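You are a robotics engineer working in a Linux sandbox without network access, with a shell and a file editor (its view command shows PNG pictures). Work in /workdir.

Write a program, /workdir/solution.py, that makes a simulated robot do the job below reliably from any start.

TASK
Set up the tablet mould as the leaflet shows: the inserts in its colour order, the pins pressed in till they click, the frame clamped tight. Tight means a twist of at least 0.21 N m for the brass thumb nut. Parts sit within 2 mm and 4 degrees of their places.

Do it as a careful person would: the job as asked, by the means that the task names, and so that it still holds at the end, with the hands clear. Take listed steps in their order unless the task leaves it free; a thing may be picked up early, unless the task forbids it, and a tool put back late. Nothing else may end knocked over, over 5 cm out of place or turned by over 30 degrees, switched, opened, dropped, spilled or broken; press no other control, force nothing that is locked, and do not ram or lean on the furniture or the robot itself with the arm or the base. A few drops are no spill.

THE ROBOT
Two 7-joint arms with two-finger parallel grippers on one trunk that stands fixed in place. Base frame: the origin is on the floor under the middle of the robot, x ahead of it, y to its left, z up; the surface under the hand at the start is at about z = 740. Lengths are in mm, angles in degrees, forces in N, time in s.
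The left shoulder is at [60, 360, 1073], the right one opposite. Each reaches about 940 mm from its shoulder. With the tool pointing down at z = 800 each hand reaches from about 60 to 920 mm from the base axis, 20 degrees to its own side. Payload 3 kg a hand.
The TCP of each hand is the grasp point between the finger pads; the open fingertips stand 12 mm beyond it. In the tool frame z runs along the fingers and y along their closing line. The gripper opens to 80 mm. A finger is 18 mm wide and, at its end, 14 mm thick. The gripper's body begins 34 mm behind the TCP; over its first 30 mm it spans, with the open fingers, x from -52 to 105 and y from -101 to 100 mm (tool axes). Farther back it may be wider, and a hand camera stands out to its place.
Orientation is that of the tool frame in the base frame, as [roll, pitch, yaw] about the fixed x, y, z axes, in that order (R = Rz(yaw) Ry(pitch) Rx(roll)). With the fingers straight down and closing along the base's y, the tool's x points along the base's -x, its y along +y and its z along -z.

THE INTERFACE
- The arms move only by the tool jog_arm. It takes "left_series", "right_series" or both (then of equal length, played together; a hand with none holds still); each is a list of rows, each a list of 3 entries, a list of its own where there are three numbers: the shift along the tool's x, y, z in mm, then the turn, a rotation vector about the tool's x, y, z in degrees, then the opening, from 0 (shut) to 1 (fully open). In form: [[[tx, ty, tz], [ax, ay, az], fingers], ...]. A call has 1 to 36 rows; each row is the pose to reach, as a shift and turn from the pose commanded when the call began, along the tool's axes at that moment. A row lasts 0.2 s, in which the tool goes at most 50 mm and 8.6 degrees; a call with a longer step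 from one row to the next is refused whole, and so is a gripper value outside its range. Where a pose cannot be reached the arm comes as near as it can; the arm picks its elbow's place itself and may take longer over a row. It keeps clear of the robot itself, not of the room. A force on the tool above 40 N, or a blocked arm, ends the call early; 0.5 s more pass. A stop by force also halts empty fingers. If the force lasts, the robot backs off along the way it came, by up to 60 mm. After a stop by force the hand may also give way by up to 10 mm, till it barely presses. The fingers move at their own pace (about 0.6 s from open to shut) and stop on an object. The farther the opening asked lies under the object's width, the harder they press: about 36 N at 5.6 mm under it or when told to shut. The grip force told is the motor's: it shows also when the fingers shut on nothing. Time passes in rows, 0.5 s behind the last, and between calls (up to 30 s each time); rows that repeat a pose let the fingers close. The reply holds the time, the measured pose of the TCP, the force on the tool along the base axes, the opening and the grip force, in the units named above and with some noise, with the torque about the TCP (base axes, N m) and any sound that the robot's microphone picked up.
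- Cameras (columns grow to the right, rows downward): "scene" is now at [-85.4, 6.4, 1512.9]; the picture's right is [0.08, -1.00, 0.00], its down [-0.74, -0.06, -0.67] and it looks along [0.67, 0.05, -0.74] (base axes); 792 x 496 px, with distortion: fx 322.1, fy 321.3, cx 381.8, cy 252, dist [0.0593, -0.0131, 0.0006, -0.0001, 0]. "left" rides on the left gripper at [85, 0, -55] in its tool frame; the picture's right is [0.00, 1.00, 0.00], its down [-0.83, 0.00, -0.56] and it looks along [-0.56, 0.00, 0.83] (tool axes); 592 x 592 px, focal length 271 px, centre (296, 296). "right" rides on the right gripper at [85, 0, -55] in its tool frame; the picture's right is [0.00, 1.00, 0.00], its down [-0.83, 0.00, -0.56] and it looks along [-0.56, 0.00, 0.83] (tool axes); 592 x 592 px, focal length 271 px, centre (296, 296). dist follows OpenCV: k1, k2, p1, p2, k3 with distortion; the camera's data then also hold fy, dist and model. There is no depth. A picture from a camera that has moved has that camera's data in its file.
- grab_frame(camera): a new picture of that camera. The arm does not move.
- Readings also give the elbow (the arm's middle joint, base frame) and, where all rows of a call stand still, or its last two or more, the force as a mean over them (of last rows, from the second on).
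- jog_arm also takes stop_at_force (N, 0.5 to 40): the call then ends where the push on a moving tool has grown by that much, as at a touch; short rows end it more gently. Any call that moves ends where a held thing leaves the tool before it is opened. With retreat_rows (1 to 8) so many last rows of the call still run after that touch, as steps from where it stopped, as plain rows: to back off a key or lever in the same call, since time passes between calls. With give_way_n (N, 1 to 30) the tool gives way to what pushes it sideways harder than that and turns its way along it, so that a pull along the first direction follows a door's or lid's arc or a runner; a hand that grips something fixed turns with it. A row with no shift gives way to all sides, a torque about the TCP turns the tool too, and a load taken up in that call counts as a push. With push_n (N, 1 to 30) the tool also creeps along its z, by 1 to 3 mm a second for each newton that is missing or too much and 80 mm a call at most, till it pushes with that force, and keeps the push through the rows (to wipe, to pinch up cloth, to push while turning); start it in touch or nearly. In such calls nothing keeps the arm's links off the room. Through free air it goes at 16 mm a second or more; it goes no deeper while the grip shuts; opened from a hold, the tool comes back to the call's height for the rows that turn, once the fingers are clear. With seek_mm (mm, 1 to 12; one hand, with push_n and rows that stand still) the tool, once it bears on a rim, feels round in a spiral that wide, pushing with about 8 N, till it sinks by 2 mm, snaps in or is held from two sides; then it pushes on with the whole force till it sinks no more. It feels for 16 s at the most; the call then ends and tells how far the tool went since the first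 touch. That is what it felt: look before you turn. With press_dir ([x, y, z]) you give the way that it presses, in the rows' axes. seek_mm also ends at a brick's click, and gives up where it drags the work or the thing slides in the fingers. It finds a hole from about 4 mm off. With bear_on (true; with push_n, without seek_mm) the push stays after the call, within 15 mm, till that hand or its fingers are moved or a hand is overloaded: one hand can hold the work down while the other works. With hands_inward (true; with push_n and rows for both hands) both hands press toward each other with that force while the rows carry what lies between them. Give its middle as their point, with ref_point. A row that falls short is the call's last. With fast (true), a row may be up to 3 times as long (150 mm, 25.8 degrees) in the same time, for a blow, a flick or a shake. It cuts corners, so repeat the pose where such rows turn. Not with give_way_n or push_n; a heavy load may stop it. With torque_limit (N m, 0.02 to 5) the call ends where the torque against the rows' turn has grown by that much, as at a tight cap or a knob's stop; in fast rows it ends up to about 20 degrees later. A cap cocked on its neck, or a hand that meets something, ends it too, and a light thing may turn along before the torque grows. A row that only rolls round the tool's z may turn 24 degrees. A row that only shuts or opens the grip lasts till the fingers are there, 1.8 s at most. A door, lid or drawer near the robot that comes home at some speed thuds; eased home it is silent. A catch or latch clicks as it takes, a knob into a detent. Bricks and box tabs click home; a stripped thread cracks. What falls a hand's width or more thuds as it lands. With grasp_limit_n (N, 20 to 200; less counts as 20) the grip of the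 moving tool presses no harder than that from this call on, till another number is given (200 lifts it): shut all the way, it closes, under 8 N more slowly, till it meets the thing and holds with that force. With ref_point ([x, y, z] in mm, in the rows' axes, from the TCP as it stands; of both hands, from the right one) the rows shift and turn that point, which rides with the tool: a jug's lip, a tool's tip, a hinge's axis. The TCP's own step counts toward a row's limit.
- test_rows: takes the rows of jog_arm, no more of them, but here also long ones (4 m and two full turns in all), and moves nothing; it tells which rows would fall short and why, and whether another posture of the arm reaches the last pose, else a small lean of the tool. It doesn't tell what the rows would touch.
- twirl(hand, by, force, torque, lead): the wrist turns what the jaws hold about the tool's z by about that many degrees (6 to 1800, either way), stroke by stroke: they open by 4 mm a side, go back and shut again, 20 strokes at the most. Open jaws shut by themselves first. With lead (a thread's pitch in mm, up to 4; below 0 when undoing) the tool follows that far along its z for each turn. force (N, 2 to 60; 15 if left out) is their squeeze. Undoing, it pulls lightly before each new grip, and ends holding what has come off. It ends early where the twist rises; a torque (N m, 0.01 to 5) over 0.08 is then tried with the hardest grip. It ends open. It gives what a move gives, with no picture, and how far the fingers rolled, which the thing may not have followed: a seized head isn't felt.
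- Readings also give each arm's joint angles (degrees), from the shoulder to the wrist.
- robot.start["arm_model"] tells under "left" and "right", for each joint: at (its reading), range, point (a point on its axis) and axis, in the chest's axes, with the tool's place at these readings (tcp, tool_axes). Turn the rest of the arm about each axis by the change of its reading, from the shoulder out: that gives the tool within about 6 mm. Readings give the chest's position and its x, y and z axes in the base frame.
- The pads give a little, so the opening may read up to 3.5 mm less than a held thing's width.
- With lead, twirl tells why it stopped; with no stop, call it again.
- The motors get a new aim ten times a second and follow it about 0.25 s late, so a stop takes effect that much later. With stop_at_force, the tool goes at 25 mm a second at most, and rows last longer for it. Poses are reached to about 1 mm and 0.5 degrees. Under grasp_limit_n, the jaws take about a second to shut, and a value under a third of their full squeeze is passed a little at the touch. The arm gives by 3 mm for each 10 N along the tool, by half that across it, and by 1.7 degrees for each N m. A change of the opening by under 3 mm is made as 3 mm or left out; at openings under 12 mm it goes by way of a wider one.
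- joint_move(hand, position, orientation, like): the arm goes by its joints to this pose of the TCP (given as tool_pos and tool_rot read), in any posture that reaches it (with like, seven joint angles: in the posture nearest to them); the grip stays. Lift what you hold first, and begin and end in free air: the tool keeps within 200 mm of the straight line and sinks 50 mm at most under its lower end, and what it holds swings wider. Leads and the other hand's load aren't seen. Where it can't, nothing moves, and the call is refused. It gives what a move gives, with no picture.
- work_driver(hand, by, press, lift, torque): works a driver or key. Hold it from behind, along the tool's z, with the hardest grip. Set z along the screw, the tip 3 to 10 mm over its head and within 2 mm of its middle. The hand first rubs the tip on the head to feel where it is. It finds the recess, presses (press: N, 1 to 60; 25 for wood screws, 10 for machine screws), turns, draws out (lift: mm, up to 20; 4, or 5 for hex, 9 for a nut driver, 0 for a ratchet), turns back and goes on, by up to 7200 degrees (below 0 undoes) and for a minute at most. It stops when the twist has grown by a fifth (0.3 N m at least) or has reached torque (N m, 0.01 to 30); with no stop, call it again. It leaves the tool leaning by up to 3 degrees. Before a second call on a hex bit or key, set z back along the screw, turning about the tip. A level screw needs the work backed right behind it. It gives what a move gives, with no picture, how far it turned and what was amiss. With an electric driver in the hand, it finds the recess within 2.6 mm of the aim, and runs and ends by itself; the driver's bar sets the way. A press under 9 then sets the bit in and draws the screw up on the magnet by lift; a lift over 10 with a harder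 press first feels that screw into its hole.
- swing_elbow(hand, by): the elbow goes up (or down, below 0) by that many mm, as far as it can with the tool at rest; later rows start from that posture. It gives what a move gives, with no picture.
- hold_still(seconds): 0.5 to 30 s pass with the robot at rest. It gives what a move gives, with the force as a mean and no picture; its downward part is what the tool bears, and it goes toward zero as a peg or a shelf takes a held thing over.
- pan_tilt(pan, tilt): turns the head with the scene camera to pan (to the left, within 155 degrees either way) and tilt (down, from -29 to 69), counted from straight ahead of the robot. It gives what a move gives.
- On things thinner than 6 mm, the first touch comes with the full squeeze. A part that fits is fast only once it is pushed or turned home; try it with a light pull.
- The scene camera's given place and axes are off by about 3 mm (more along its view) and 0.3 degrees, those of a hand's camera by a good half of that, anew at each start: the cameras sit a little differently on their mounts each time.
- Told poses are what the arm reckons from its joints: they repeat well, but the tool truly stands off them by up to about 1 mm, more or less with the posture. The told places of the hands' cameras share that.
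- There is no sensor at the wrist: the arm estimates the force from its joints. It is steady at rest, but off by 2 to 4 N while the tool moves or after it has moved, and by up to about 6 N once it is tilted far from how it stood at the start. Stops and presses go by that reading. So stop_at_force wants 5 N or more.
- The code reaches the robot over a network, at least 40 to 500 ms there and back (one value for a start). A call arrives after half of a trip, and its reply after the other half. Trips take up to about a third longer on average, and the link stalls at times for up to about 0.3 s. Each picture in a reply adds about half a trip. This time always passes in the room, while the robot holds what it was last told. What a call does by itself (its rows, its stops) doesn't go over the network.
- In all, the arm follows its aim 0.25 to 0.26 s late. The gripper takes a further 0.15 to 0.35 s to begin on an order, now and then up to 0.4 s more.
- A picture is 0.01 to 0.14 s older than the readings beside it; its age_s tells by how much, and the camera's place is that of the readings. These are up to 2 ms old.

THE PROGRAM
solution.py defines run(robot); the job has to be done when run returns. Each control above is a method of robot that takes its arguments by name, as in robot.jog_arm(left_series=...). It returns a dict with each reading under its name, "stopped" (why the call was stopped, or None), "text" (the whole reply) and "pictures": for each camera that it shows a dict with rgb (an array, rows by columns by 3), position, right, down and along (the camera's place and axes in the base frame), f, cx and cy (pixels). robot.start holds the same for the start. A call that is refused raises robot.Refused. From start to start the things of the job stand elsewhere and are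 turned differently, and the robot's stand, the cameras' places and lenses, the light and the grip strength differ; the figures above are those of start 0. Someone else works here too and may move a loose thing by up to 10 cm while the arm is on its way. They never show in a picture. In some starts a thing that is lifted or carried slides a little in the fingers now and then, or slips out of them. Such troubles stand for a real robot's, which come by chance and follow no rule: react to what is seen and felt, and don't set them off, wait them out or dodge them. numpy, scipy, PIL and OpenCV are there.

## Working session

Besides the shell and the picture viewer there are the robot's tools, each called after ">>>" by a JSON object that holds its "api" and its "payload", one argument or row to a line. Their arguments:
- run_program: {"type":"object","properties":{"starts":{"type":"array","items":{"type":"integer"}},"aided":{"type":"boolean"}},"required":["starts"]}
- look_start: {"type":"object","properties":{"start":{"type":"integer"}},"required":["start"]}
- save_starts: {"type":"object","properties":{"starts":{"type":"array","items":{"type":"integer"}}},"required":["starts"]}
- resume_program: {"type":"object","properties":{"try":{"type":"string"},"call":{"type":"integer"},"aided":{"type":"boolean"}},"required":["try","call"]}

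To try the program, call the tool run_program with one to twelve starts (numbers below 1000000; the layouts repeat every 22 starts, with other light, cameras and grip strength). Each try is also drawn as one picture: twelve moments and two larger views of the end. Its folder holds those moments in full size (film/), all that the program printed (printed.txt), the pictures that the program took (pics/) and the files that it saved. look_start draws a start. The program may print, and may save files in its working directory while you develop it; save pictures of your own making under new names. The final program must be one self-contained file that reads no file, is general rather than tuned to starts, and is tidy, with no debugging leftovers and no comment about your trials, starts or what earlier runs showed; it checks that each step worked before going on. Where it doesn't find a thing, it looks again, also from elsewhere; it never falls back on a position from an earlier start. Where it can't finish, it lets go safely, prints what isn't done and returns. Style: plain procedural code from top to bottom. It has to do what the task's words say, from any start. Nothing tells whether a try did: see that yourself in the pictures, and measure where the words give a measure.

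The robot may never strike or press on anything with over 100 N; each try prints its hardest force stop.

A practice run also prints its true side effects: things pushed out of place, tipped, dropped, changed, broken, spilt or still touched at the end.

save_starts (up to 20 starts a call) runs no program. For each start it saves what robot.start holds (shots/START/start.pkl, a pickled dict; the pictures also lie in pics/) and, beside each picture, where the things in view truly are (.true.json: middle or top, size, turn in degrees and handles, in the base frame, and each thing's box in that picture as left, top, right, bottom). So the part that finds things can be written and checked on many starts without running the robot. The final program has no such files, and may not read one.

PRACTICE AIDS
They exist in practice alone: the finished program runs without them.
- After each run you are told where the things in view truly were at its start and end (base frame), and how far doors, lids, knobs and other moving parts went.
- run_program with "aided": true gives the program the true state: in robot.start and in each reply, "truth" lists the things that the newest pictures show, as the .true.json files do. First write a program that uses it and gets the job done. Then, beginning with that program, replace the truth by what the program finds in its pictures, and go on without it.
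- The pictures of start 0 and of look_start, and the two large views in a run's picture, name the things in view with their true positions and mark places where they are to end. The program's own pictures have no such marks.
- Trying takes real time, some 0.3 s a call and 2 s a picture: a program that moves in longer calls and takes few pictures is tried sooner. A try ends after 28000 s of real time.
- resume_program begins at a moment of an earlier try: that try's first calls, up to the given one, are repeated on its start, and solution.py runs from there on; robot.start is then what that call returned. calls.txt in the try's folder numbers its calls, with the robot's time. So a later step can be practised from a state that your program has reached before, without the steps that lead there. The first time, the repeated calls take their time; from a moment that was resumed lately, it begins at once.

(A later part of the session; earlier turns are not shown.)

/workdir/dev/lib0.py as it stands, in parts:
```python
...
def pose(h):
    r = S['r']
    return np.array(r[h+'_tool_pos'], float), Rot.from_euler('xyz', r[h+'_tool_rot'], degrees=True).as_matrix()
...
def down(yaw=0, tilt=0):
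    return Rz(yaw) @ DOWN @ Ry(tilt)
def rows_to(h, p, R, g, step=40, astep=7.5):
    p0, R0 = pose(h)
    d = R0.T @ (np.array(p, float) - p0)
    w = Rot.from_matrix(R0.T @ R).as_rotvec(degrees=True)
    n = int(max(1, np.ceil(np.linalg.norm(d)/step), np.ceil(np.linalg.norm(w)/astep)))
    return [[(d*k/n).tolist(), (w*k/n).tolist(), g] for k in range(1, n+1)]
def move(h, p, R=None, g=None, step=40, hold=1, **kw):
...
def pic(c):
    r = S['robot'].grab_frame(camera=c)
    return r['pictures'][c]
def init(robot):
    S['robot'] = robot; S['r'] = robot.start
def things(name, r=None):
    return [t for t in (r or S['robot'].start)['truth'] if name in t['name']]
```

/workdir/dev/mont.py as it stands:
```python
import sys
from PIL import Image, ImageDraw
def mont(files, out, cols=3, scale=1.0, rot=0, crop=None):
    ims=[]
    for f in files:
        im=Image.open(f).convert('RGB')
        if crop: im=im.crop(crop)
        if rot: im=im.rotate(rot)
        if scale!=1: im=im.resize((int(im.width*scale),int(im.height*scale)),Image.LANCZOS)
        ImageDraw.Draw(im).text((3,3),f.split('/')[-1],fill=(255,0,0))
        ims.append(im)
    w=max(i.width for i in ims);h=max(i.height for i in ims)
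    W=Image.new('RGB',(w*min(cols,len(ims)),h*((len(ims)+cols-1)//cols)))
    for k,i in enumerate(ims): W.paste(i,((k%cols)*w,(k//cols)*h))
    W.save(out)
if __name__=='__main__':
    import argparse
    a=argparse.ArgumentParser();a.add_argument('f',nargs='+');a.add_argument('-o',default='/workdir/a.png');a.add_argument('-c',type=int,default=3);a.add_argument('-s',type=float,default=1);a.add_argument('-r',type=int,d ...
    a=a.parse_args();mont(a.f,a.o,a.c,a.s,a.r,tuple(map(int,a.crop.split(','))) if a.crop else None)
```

View /workdir/a.png

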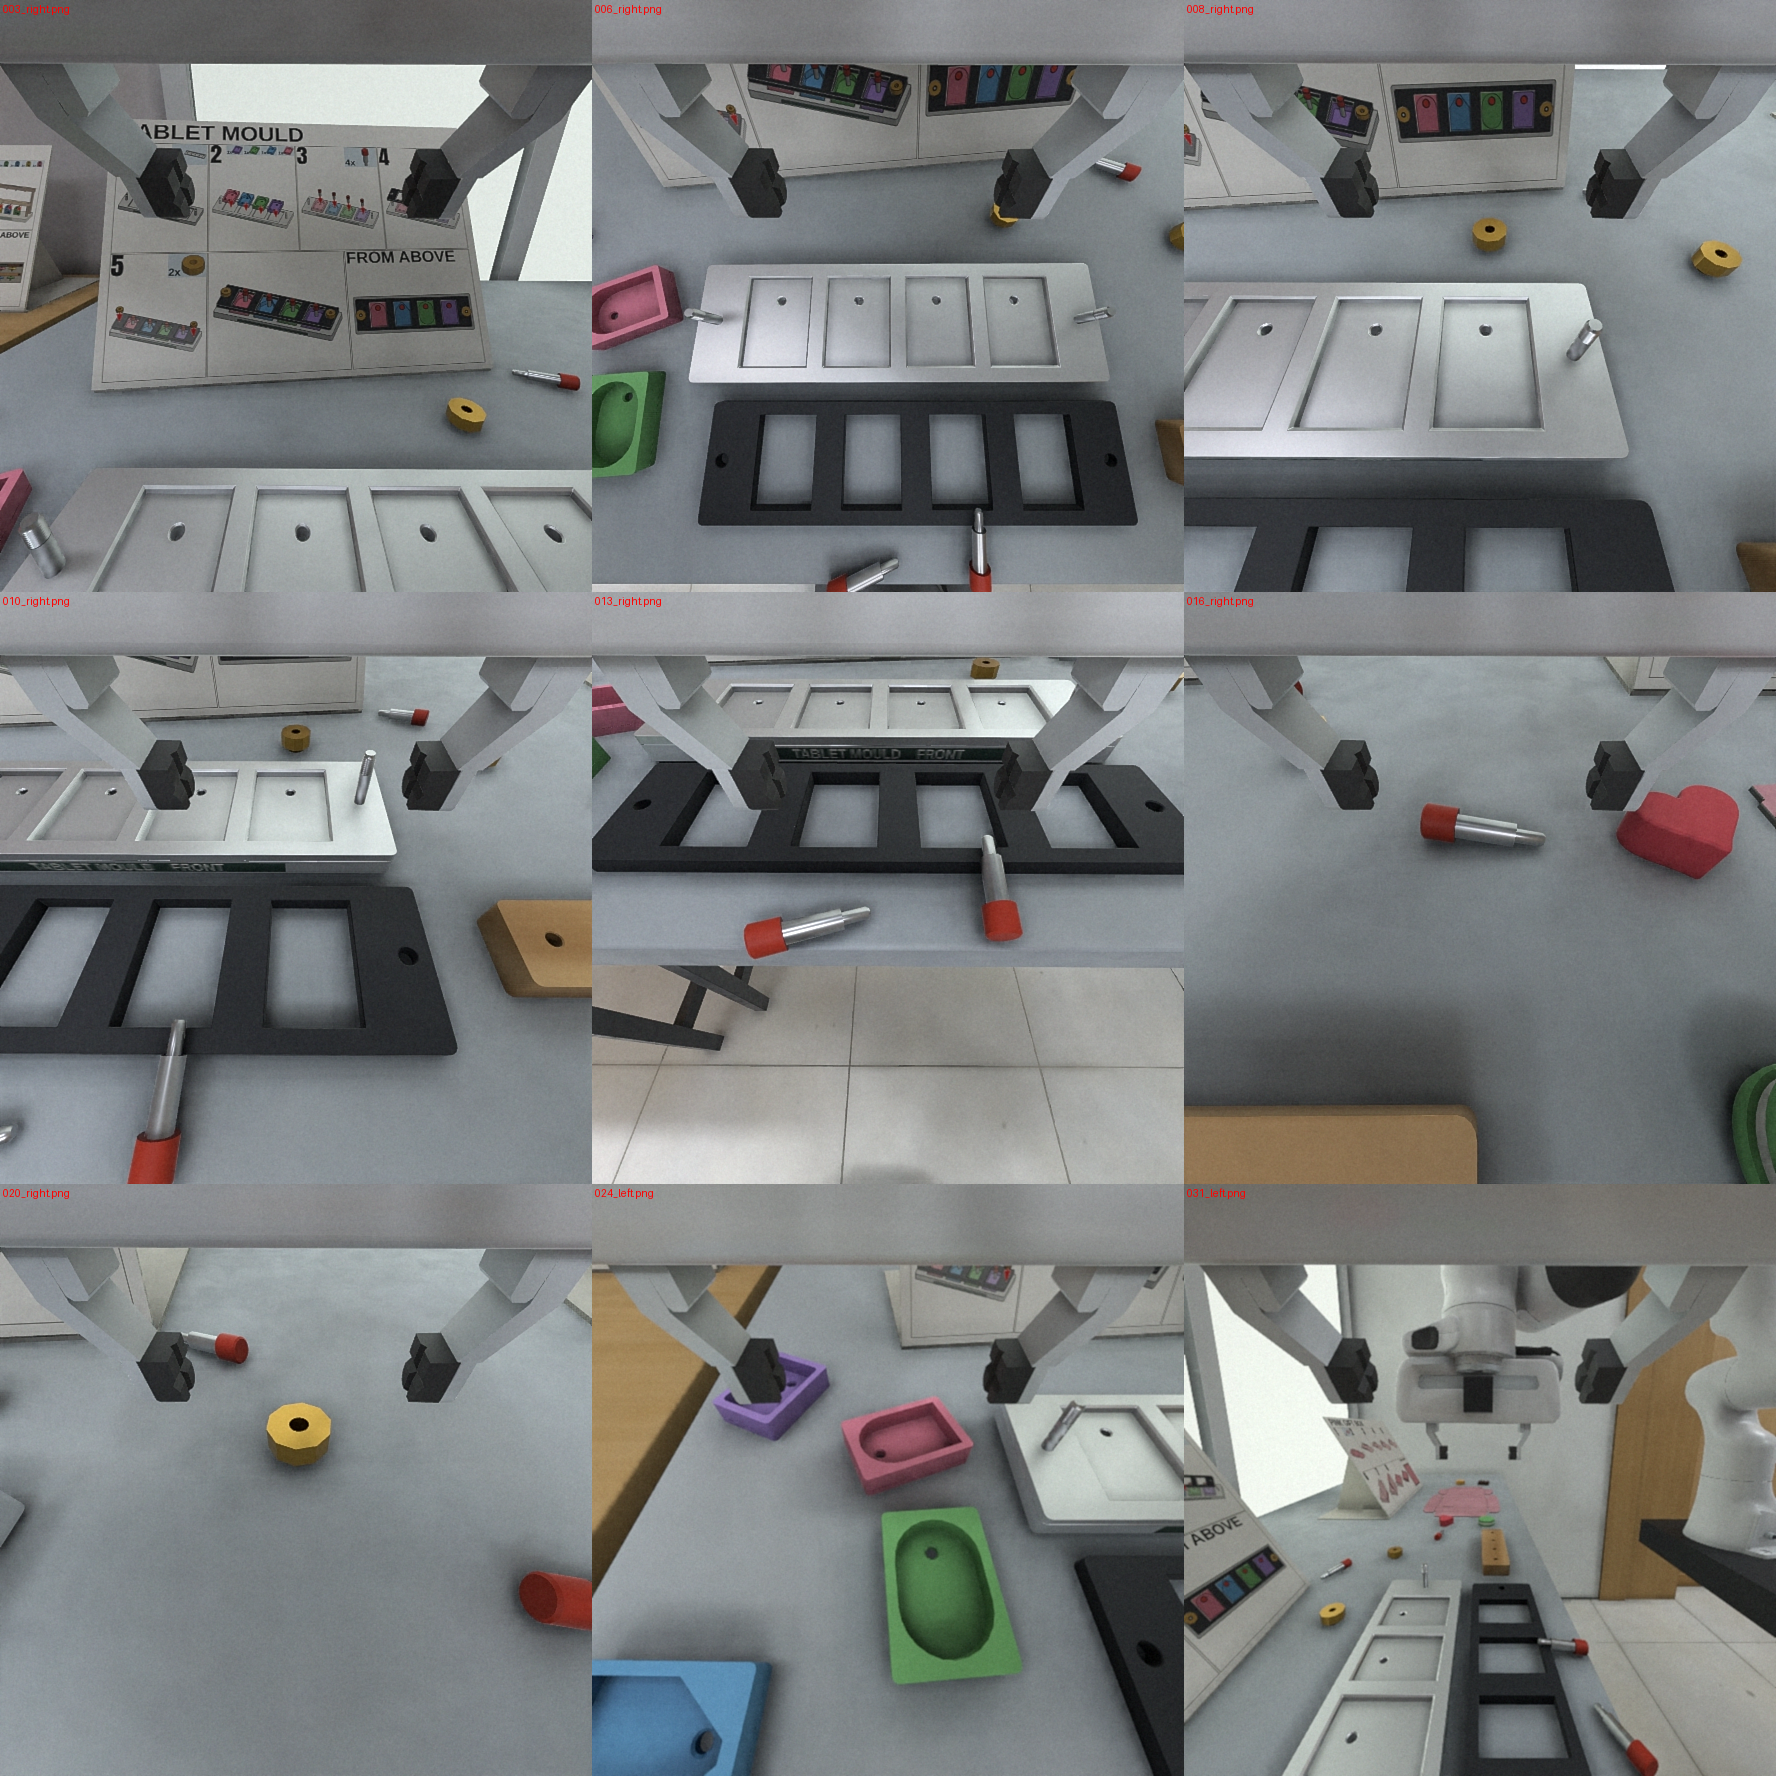

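```bash
cd /workdir; cat > dev/geo.py <<'EOF'
import numpy as np, cv2, json
from PIL import Image
np.set_printoptions(precision=2, suppress=True, linewidth=160)
def load(f):
    f=f.replace('.png','')
    c=json.load(open(f+'.json'))
    for k in ('position','right','down','along'): c[k]=np.array(c[k],float)
    c['rgb']=np.array(Image.open(f+'.png').convert('RGB'))
    return c
def project(c,P):
    d=np.asarray(P,float)-c['position']
    z=np.maximum(d@c['along'],1e-3)
    x=d@c['right']/z;y=d@c['down']/z
    if 'dist' in c:
        k1,k2,p1,p2,k3=c['dist'];r=np.minimum(x*x+y*y,4)
        s=1+k1*r+k2*r*r+k3*r**3
        x,y=x*s+2*p1*x*y+p2*(r+2*x*x),y*s+p1*(r+2*y*y)+2*p2*x*y
    return np.stack([c['cx']+c['f']*x,c['cy']+c.get('fy',c['f'])*y],-1)
def ray(c,uv):
    uv=np.asarray(uv,float)
    x=(uv[...,0]-c['cx'])/c['f'];y=(uv[...,1]-c['cy'])/c.get('fy',c['f'])
    return x[...,None]*c['right']+y[...,None]*c['down']+c['along']
def back(c,uv,z):
    d=ray(c,uv);return c['position']+d*((z-c['position'][2])/d[...,2])[...,None]
def ortho(c,cen,z,hx,hy,s=4,grid=10,off=0.5):
    # up = +x, left = +y
    xs=cen[0]+hx-np.arange(int(2*hx*s)+1)/s;ys=cen[1]+hy-np.arange(int(2*hy*s)+1)/s
    X,Y=np.meshgrid(xs,ys,indexing='ij')
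    uv=(project(c,np.stack([X,Y,np.full_like(X,z)],-1))-off).astype(np.float32)
    im=cv2.remap(c['rgb'],uv[...,0],uv[...,1],cv2.INTER_CUBIC)
    if grid:
        for v in range(-int(hx//grid)*grid,int(hx)+1,grid):
            r=int((hx-v)*s);cv2.line(im,(0,r),(12,r),(255,255,0));cv2.putText(im,str(v),(14,r+4),0,.35,(255,255,0))
        for v in range(-int(hy//grid)*grid,int(hy)+1,grid):
            r=int((hy-v)*s);cv2.line(im,(r,0),(r,12),(255,255,0));cv2.putText(im,str(v),(r-10,24),0,.35,(255,255,0))
        for a in range(-int(hx//grid)*grid,int(hx)+1,grid):
            for b in range(-int(hy//grid)*grid,int(hy)+1,grid):
                im[int((hx-a)*s),int((hy-b)*s)]=(255,0,255)
    return im
def tri(cs,uvs):
    A=np.zeros((3,3));b=np.zeros(3)
    for c,uv in zip(cs,uvs):
        d=ray(c,np.array(uv,float));d/=np.linalg.norm(d);M=np.eye(3)-np.outer(d,d);A+=M;b+=M@c['position']
    return np.linalg.solve(A,b)
EOF
cd dev; python3 -c "
from geo import *
P='../runs/004_start0/pics/'
ims=[]
for n in ['006','008','010']:
    c=load(P+n+'_right')
    ims.append(ortho(c,(674,8),765,60,180,5))
Image.fromarray(np.vstack(ims)).save('../a.png')
"; cd ..; P=runs/004_start0/pics; python3 dev/mont.py $P/016_right.png -r 0 --crop 100,300,500,540 -s 4 -o b.png
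```

```text
(no output)
```

View /workdir/a.png

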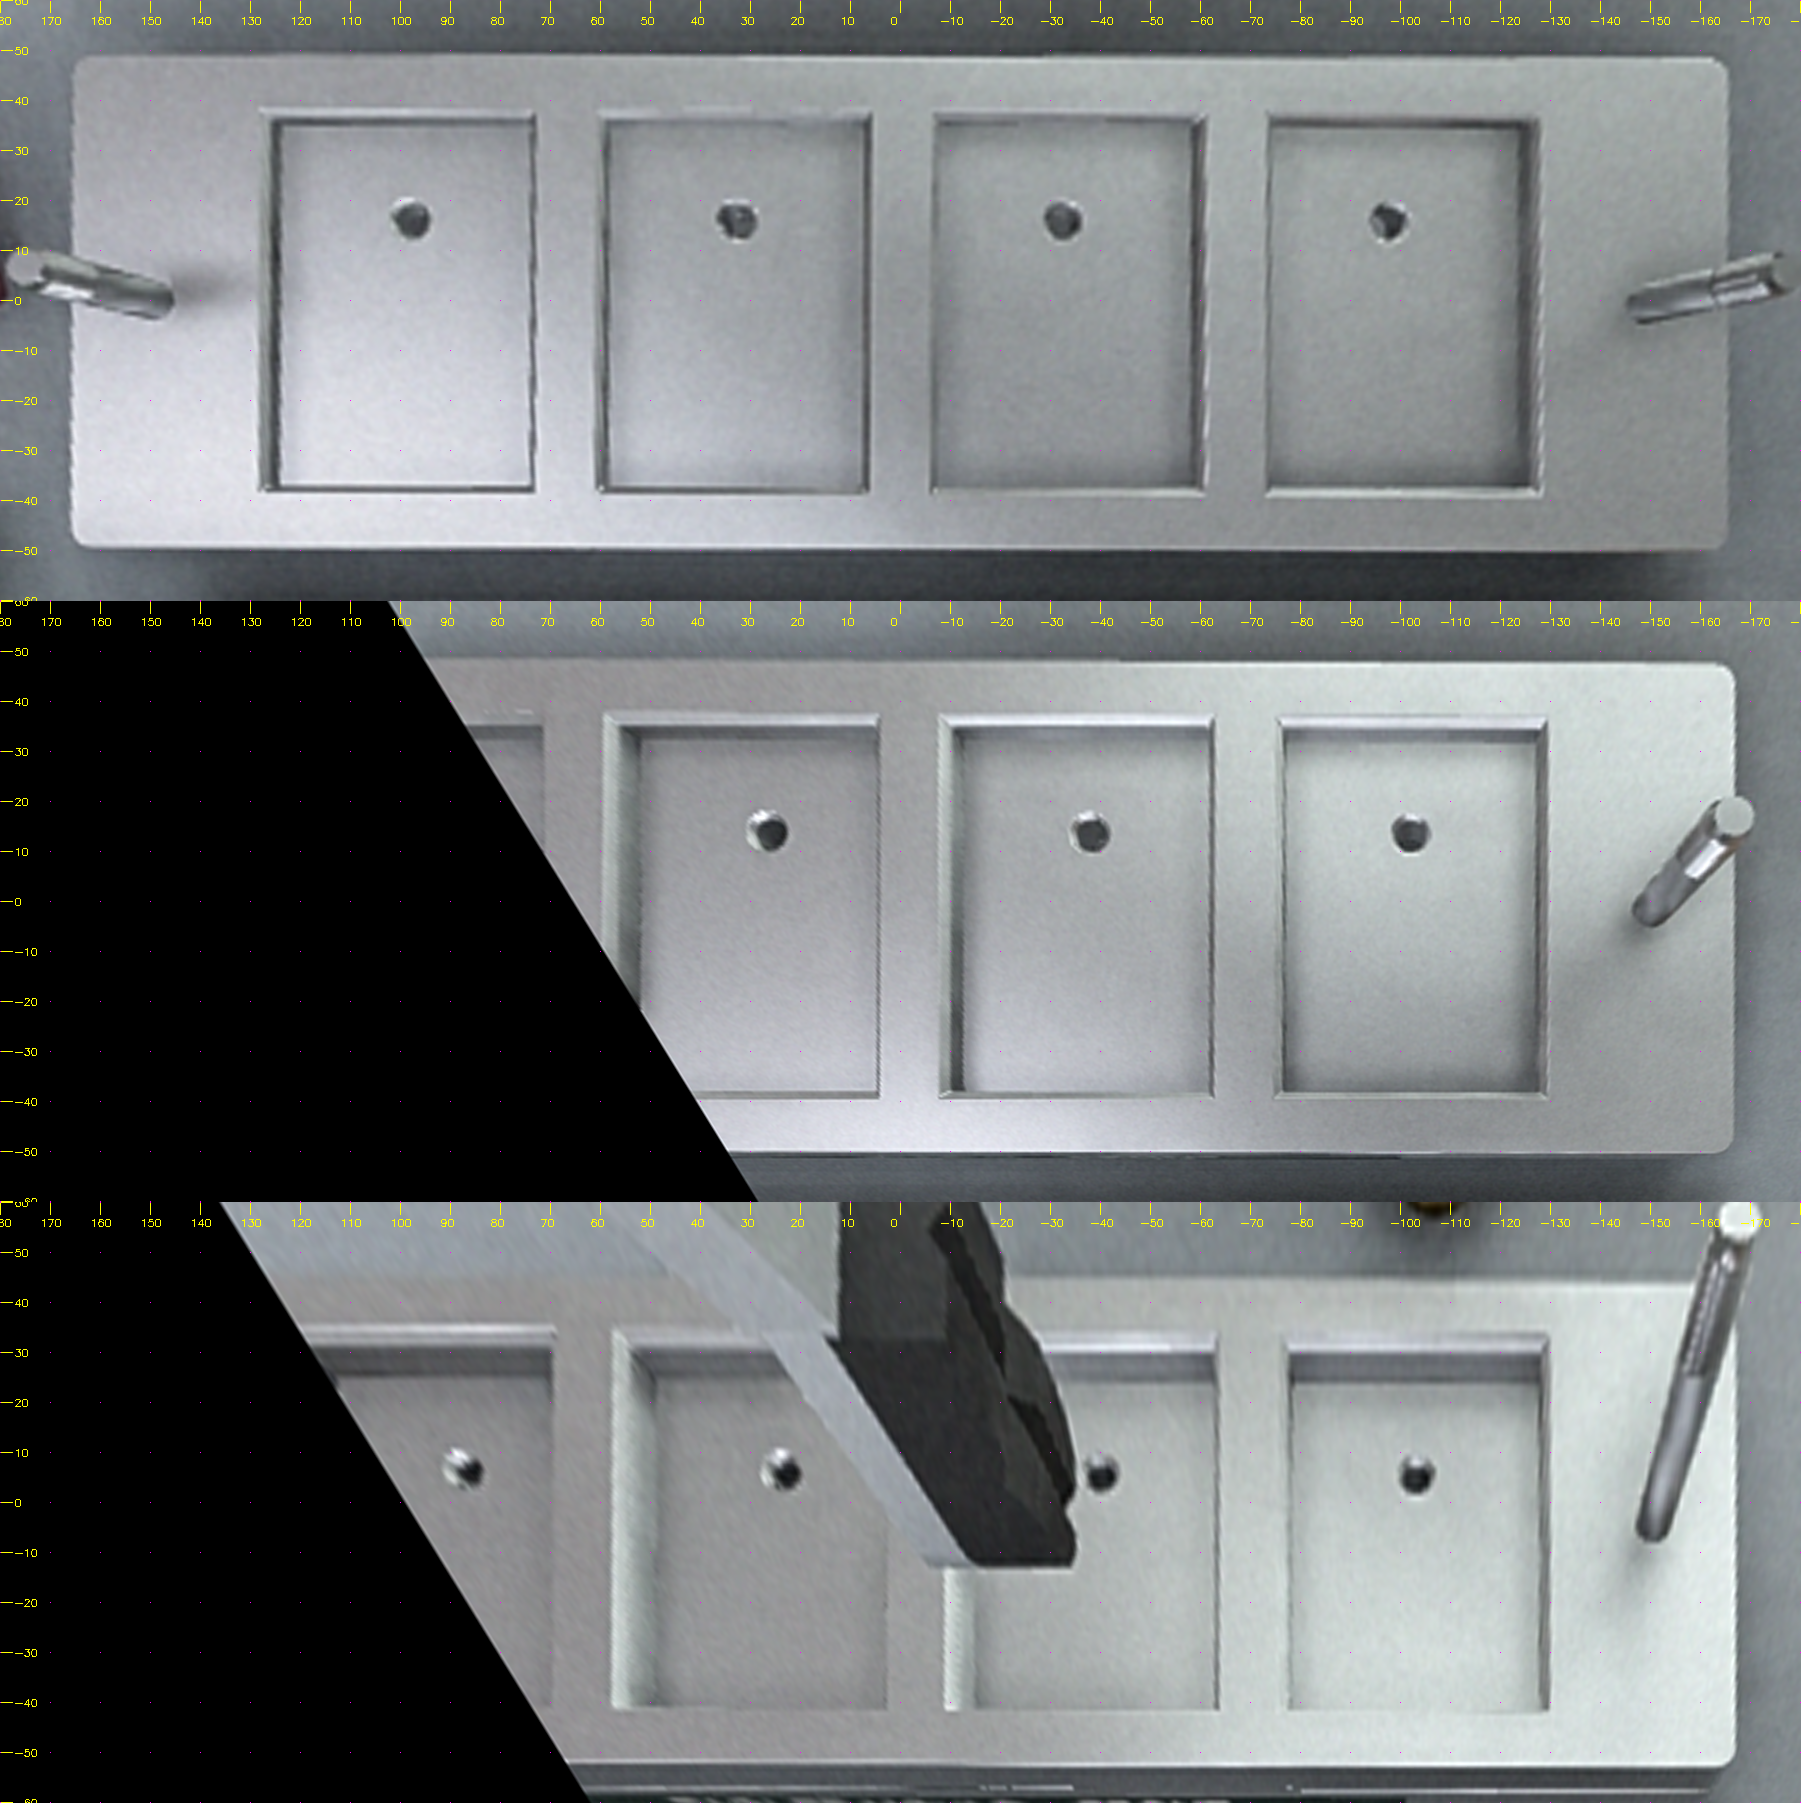

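View /workdir/b.png

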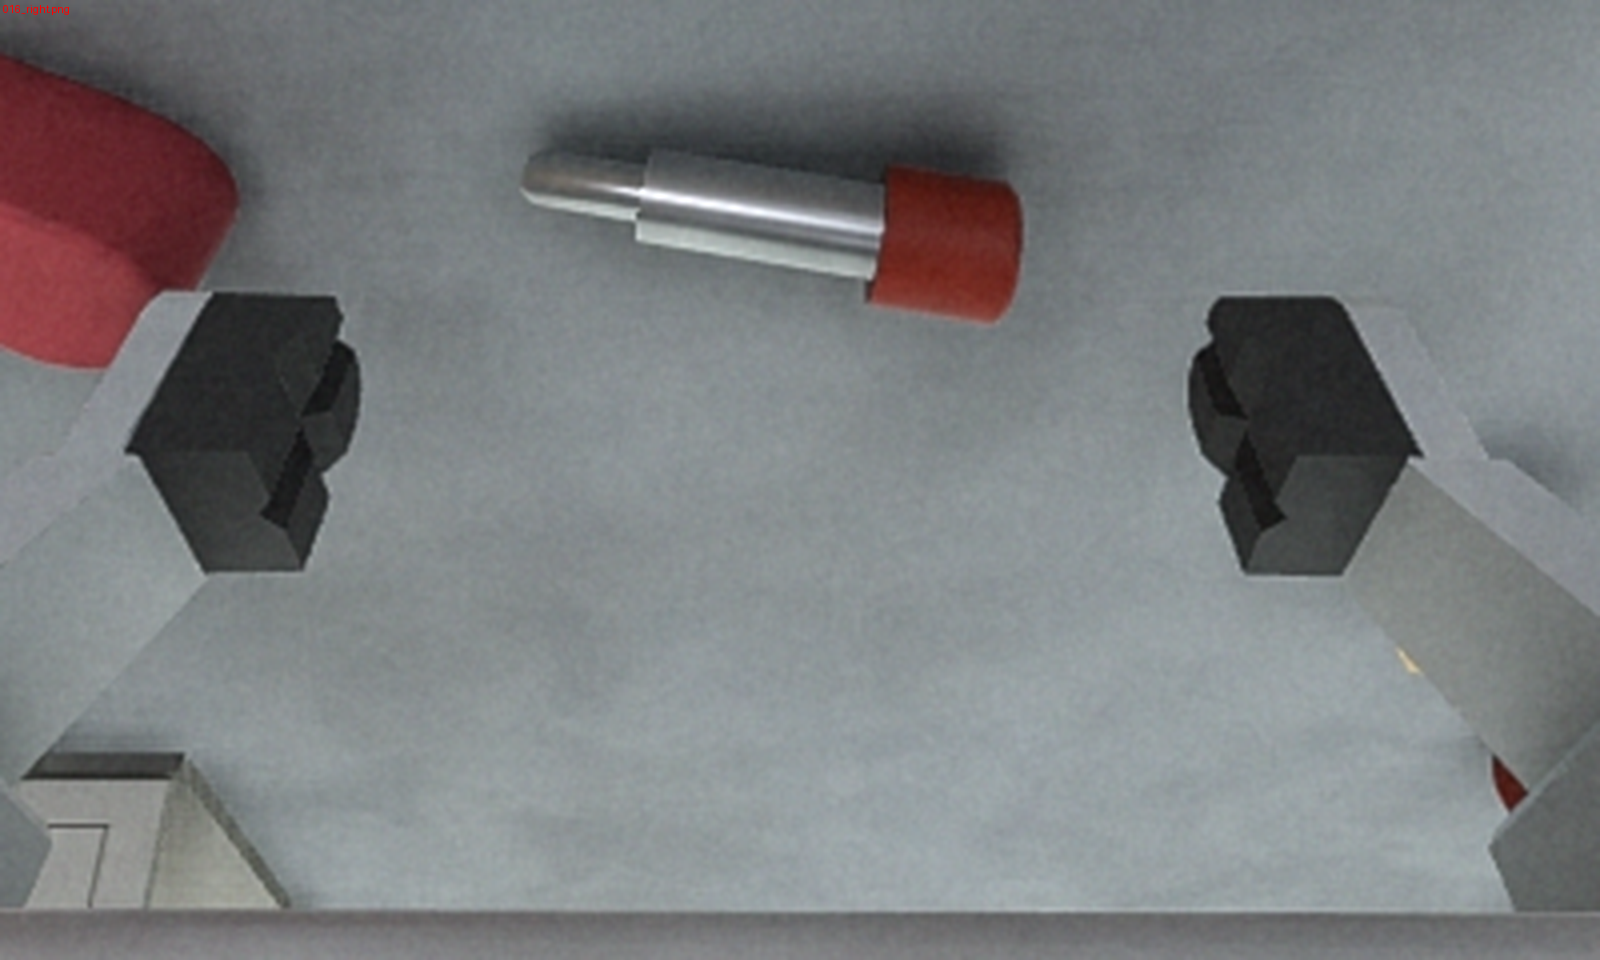

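```bash
cd /workdir/dev; cat > e2.py <<'EOF'
def run(robot):
    init(robot)
    move('right', [560, -120, 950], down(0, 0))
    move('left', [560, 130, 930], down(-90, -40))
    pic('left')
    move('right', [560, -120, 950], down(180, 0))
    pic('left')
    move('right', [560, -120, 950], down(90, 0))
    pic('left')
    move('left', [560, 300, 950], down(0, 0))
    move('right', [560, -120, 950], down(0, 0))
    move('right', [640, 0, 930], down(0, 10)); pic('right')
    move('right', [600, -280, 850], down(0, 0)); pic('right')
    move('right', [660, -280, 830], down(0, 0)); pic('right')
    move('right', [770, -368, 810], down(0, 0)); pic('right')
    move('right', [810, -269, 810], down(0, 0)); pic('right')
    move('right', [600, -269, 950], down(0, 0))
    for n in ['arched','pointed','oval','oblong']:
        c=things(n)[0]['centre']
        move('left', [c[0]+75, c[1], 830], down(0, 0)); pic('left')
        move('left', [c[0]+10, c[1]-30, 830], down(0, 0)); pic('left')
    move('left', [600,300,900], down(0,0))
    for p in ([760,0,790],[780,0,790],[800,0,790],[850,360,770],[870,360,770]):
        p0,R0=pose('left')
        rows=rows_to('left',p,down(),1.0)
        print(p, robot.test_rows(left_series=rows))
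EOF
cat lib0.py e2.py > ../solution.py
```

```text
(no output)
```

>>> {"api": "run_program", "payload": {
  "starts": [0],
  "aided": true
}}

```text
start 0: the program ran to its end; ended at 46 s after 42 calls; force stops 0; side effects: none; picture: runs/005_start0/film.png
truly, at the start (base frame, mm): aluminium mould carrier middle [674.0, 8.0, 767.0], turned -90.0 degrees; arched mould insert middle [687.0, 247.0, 749.0], turned 22.0 degrees; pointed mould insert middle [536.0, 347.0, 749.0], turned 179.0 degrees; oval mould insert middle [593.0, 233.0, 749.0], turned -86.0 degrees; oblong mould insert middle [740.0, 347.0, 749.0], turned -116.0 degrees; clamp frame middle [565.0, -5.0, 745.0], turned -90.0 degrees; core pin middle [488.0, 34.0, 746.0], turned 17.0 degrees; core pin middle [836.0, -213.0, 746.0], turned 60.0 degrees; core pin middle [685.0, -368.0, 746.0], turned -90.0 degrees; core pin middle [509.0, -49.0, 751.0], turned -161.0 degrees; brass thumb nut middle [755.0, -269.0, 748.0], turned 48.0 degrees; brass thumb nut middle [780.0, -98.0, 748.0], turned 117.0 degrees; pin block middle [570.0, -285.0, 750.0], turned -90.0 degrees; wax macaron middle [580.0, -445.0, 750.0], turned -90.0 degrees; tablet mould leaflet middle [929.0, 45.0, 873.0], turned -84.0 degrees; wax heart middle [681.0, -450.0, 749.0], turned -78.0 degrees
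truly, at the end (base frame, mm): aluminium mould carrier middle [674.0, 8.0, 767.0], turned -90.0 degrees; arched mould insert middle [687.0, 247.0, 749.0], turned 22.0 degrees; pointed mould insert middle [536.0, 347.0, 749.0], turned 179.0 degrees; oval mould insert middle [593.0, 233.0, 749.0], turned -86.0 degrees; oblong mould insert middle [740.0, 347.0, 749.0], turned -116.0 degrees; clamp frame middle [565.0, -5.0, 745.0], turned -90.0 degrees; core pin middle [488.0, 34.0, 746.0], turned 17.0 degrees; core pin middle [836.0, -213.0, 746.0], turned 60.0 degrees; core pin middle [685.0, -368.0, 746.0], turned -90.0 degrees; core pin middle [509.0, -49.0, 751.0], turned -161.0 degrees; brass thumb nut middle [755.0, -269.0, 748.0], turned 48.0 degrees; brass thumb nut middle [780.0, -98.0, 748.0], turned 117.0 degrees; pin block middle [570.0, -285.0, 750.0], turned -90.0 degrees; wax macaron middle [580.0, -445.0, 750.0], turned -90.0 degrees; wax heart middle [681.0, -450.0, 749.0], turned -78.0 degrees; pink gift box inner wall middle [650.0, -524.0, 741.0], turned to 0.0 degrees (shut 90.0, open 0.0)
truly, parts that move: pink gift box inner wall turns from 90 (shut) to 0 (open) degrees: 0 at the start, 0 to 0 on the way, 0 at the end; pink gift box left front ear turns from 90 (shut) to 0 (open) degrees: -0 at the start, -0 to -0 on the way, -0 at the end
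from here; it does with the tool turned by [0.0, -30.0, 0.0] degrees about the base axes)', 'truth': [{'name': 'aluminium mould carrier', 'centre': [674.0, 8.0, 767.0], 'size': [336.0, 100.0, 55.0], 'yaw': -90.0, 'tilt': 0, 'foot_top_z': [740.0, 795.0]}, {'name': 'arched mould insert', 'centre': [687.0, 247.0, 749.0], 'size': [52.0, 74.0, 18.0], 'yaw': 22.0, 'tilt': 0, 'foot_top_z': [740.0, 758.0]}, {'name': 'pointed mould insert', 'centre': [536.0, 347.0, 749.0], 'size': [52.0, 74.0, 18.0], 'yaw': 179.0, 'tilt': 0, 'foot_top_z': [740.0, 758.0]}, {'name': 'oval mould insert', 'centre': [593.0, 233.0, 749.0], 'size': [52.0, 74.0, 18.0], 'yaw': -86.0, 'tilt': 0, 'foot_top_z': [740.0, 758.0]}, {'name': 'oblong mould insert', 'centre': [740.0, 347.0, 749.0], 'size': [52.0, 74.0, 18.0], 'yaw': -116.0, 'tilt': 0, 'foot_top_z': [740.0, 758.0]}, {'name': 'clamp frame', 'centre': [565.0, -5.0, 745.0], 'size': [326.0, 86.0, 10.0], 'yaw': -90.0, 'tilt': 0, 'foot_top_z': [740.0, 750.0]}, {'name': 'core pin', 'centre': [488.0, 34.0, 746.0], 'size': [15.0, 15.0, 52.0], 'yaw': 17.0, 'tilt': 84, 'foot_top_z': [734.0, 759.0]}, {'name': 'core pin', 'centre': [836.0, -213.0, 746.0], 'size': [15.0, 15.0, 52.0], 'yaw': 60.0, 'tilt': 84, 'foot_top_z': [736.0, 756.0]}, {'name': 'core pin', 'centre': [685.0, -368.0, 746.0], 'size': [15.0, 15.0, 52.0], 'yaw': -90.0, 'tilt': 84, 'foot_top_z': [736.0, 756.0]}, {'name': 'core pin', 'centre': [509.0, -49.0, 751.0], 'size': [15.0, 15.0, 52.0], 'yaw': -161.0, 'tilt': 98, 'foot_top_z': [739.0, 763.0]}, {'name': 'brass thumb nut', 'centre': [755.0, -269.0, 748.0], 'size': [28.0, 27.0, 16.0], 'yaw': 48.0, 'tilt': 0, 'foot_top_z': [740.0, 756.0]}, {'name': 'brass thumb nut', 'centre': [780.0, -98.0, 748.0], 'size': [28.0, 27.0, 16.0], 'yaw': 117.0, 'tilt':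 0, 'foot_top_z': [740.0, 756.0]}, {'name': 'pin block', 'centre': [570.0, -285.0, 750.0], 'size': [160.0, 45.0, 20.0], 'yaw': -90.0, 'tilt': 0, 'foot_top_z': [740.0, 760.0]}, {'name': 'wax macaron', 'centre': [580.0, -445.0, 750.0], 'size': [42.0, 41.0, 20.0], 'yaw': -90.0, 'tilt': 0, 'foot_top_z': [740.0, 760.0]}, {'name': 'wax heart', 'centre': [681.0, -450.0, 749.0], 'size': [43.0, 36.0, 18.0], 'yaw': -78.0, 'tilt': 0, 'foot_top_z': [740.0, 758.0]}, {'name': 'pink gift box inner wall', 'centre': [650.0, -524.0, 741.0], 'handles': [[650.0, -513.0, 741.0]], 'moves': 'turns', 'axis': [1.0, 0.0, 0.0], 'pivot': [650.0, -544.0, 741.0], 'now': 0.0, 'shut_open': [90.0, 0.0]}], 'pictures': {}}
```

```bash
cd /workdir; cut -c1-420 runs/005_start0/printed.txt | tail -5; ls runs/005_start0/pics | grep png | tr '\n' ' '; P=runs/005_start0/pics; python3 dev/mont.py $(ls $P/0*_left.png | sed -n 2,4p) -r 180 --crop 146,150,446,450 -s 2.2
```

```text
[760, 0, 790] {'stopped': None, 'text': 'every row is in reach', 'every row is in reach': '', 'truth': [{'name': 'aluminium mould carrier', 'centre': [674.0, 8.0, 767.0], 'size': [336.0, 100.0, 55.0], 'yaw': -90.0, 'tilt': 0, 'foot_top_z': [740.0, 795.0]}, {'name': 'arched mould insert', 'centre': [687.0, 247.0, 749.0], 'size': [52.0, 74.0, 18.0], 'yaw': 22.0, 'tilt': 0, 'foot_top_z': [740.0, 758.0]}, {'name': 'point
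[780, 0, 790] {'stopped': None, 'text': 'every row is in reach', 'every row is in reach': '', 'truth': [{'name': 'aluminium mould carrier', 'centre': [674.0, 8.0, 767.0], 'size': [336.0, 100.0, 55.0], 'yaw': -90.0, 'tilt': 0, 'foot_top_z': [740.0, 795.0]}, {'name': 'arched mould insert', 'centre': [687.0, 247.0, 749.0], 'size': [52.0, 74.0, 18.0], 'yaw': 22.0, 'tilt': 0, 'foot_top_z': [740.0, 758.0]}, {'name': 'point
[800, 0, 790] {'stopped': None, 'text': 'left hand would fall short: row 10 (row 10: the arm is stretched; short by 23.0 mm and 0.0 degrees; no clear posture reaches the last pose from here; it does with the tool turned by [0.0, -30.0, 0.0] degrees about the base axes)', 'left hand would fall short': 'row 10 (row 10: the arm is stretched; short by 23.0 mm and 0.0 degrees; no clear posture reaches the last pose from h
[850, 360, 770] {'stopped': None, 'text': 'every row is in reach', 'every row is in reach': '', 'truth': [{'name': 'aluminium mould carrier', 'centre': [674.0, 8.0, 767.0], 'size': [336.0, 100.0, 55.0], 'yaw': -90.0, 'tilt': 0, 'foot_top_z': [740.0, 795.0]}, {'name': 'arched mould insert', 'centre': [687.0, 247.0, 749.0], 'size': [52.0, 74.0, 18.0], 'yaw': 22.0, 'tilt': 0, 'foot_top_z': [740.0, 758.0]}, {'name': 'poi
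[870, 360, 770] {'stopped': None, 'text': 'left hand would fall short: row 8 (row 8: the arm is stretched; short by 11.0 mm and 0.0 degrees; no clear posture reaches the last pose from here; it does with the tool turned by [0.0, -30.0, 0.0] degrees about the base axes)', 'left hand would fall short': 'row 8 (row 8: the arm is stretched; short by 11.0 mm and 0.0 degrees; no clear posture reaches the last pose from her
000_left.png 000_right.png 000_scene.png 003_left.png 006_left.png 008_left.png 013_right.png 015_right.png 018_right.png 020_right.png 022_right.png 026_left.png 028_left.png 031_left.png 033_left.png 035_left.png 037_left.png 040_left.png 042_left.png 
```

View /workdir/a.png

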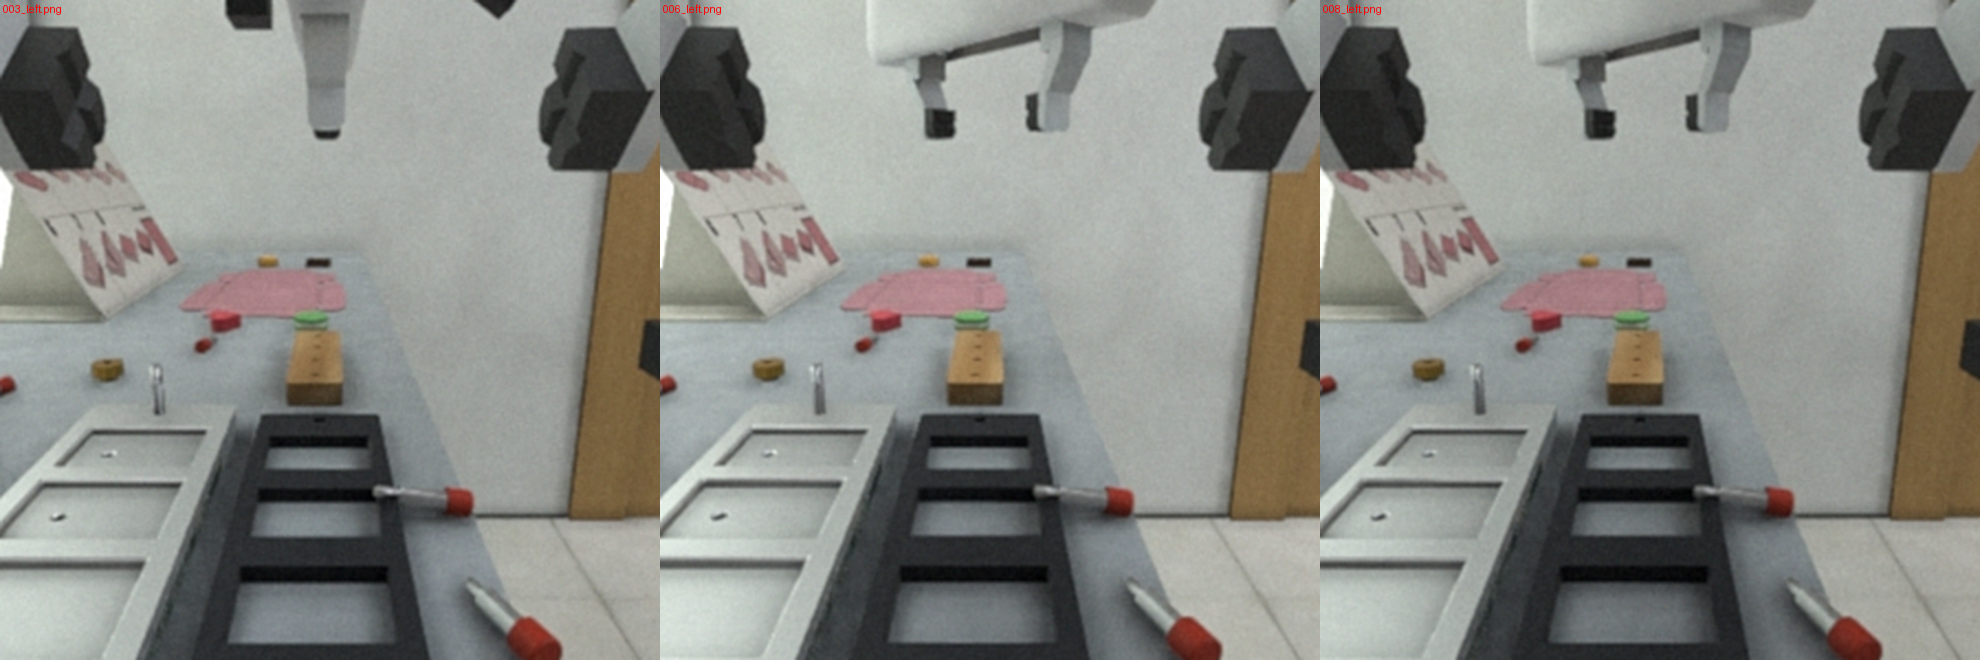

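```bash
cd /workdir; grep ^move runs/005_start0/printed.txt | head -8 | cut -c1-200; P=runs/005_start0/pics; cd dev; python3 -c "
from geo import *
c=load('../runs/005_start0/pics/003_left')
s=4
xs=560+140-np.arange(280*s)/s; zs=950+190-np.arange(220*s)/s
Z,X=np.meshgrid(zs,xs,indexing='ij')
uv=project(c,np.stack([X,np.full_like(X,-120),Z],-1)).astype(np.float32)
im=cv2.remap(c['rgb'],uv[...,0],uv[...,1],cv2.INTER_CUBIC)
for a in range(-140,140,10):
  for b in range(-30,190,10):
    cv2.circle(im,((140-a)*s,(190-b)*s),1,(255,0,0) if a and b else (0,0,255),-1)
Image.fromarray(im).save('../a.png')
"
```

```text
move right [ 560 -120  950] -> [ 0.1 -0.1  0.3] rot 0.14 F [-1.2, -2.8, -1.3] w 80.0 stop None t 1.2 []
move left [560 130 930] -> [-0.4 -0.2  0.4] rot 0.22 F [1.1, 0.7, 0.7] w 80.0 stop None t 4.6 []
move right [ 560 -120  950] -> [ 0.  -0.9  0.1] rot 40.6 F [0.8, -1.0, -0.3] w 80.0 stop None t 10.4 []
move right [ 560 -120  950] -> [ 0.2 -2.  -0.2] rot 130.5 F [0.7, -0.1, 0.4] w 80.0 stop None t 11.4 []
move left [560 300 950] -> [0.6 0.2 0.9] rot 0.3 F [0.7, -1.1, 1.2] w 80.0 stop None t 14.8 []
move right [ 560 -120  950] -> [ 0.3  0.6 -0.2] rot 0.2 F [-0.5, -1.8, -1.6] w 80.0 stop None t 20.1 []
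move right [640   0 930] -> [-0.7  0.1  1. ] rot 0.39 F [0.0, -1.2, -0.3] w 80.0 stop None t 21.7 []
move right [ 600 -280  850] -> [-0.5 -0.3  0.2] rot 0.17 F [0.8, -0.6, -0.5] w 80.0 stop None t 24.3 []
```

View /workdir/a.png

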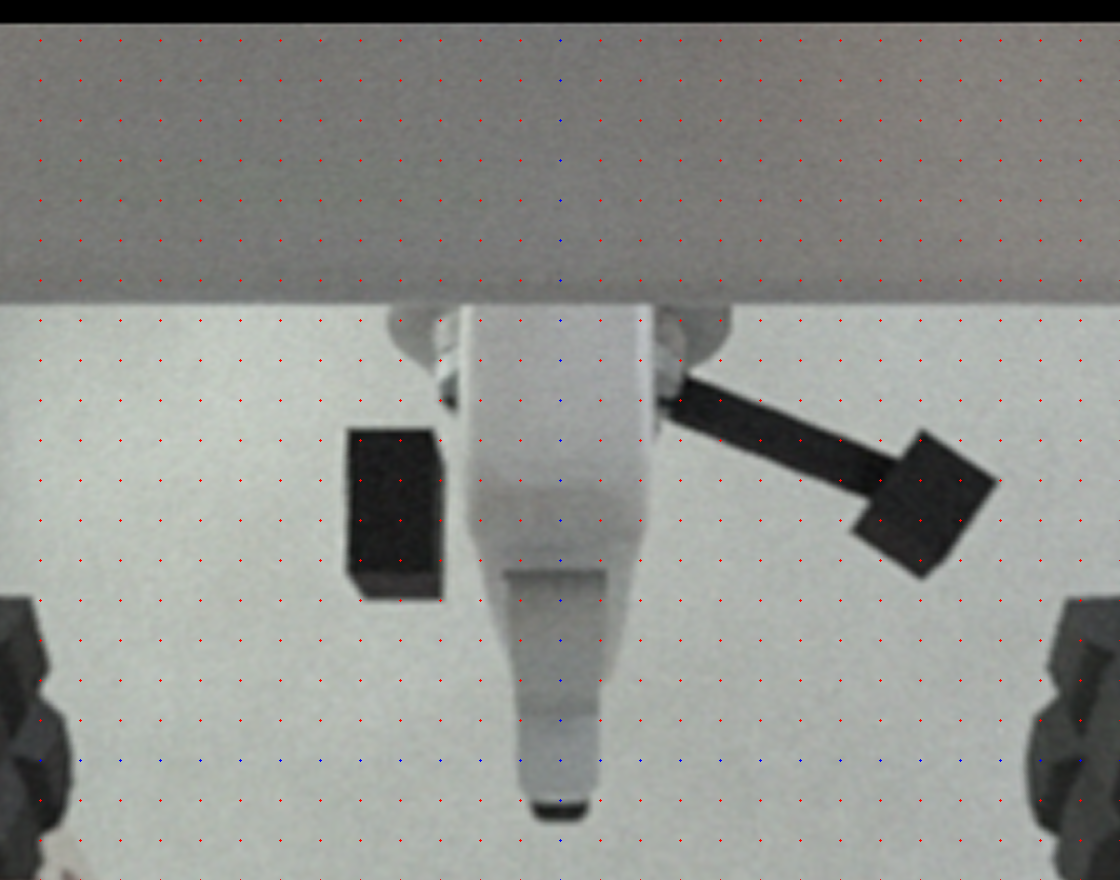

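```bash
cd /workdir/dev; python3 -c "
from geo import *
P='../runs/005_start0/pics/'
a=ortho(load(P+'013_right'),(565,-5),750,55,180,5)
b=ortho(load(P+'013_right'),(674,8),762,55,180,5)
c=ortho(load(P+'020_right'),(685,-368),746,36,36,8,5)
d=ortho(load(P+'022_right'),(755,-269),756,36,36,8,5)
e=ortho(load(P+'018_right'),(570,-285),760,36,36,8,5)
r=np.hstack([c,d,e]); r=np.pad(r,((0,0),(0,a.shape[1]-r.shape[1]),(0,0)))
Image.fromarray(np.vstack([a,b,r])).save('../a.png')
T={'026':(687,247),'031':(536,347),'035':(593,233),'040':(740,347)}
Image.fromarray(np.vstack([np.hstack([ortho(load(P+k+'_left'),v,z,48,48,4.5) for k,v in T.items()]) for z in (758,745)])).save('../b.png')
"
```

```text
(no output)
```

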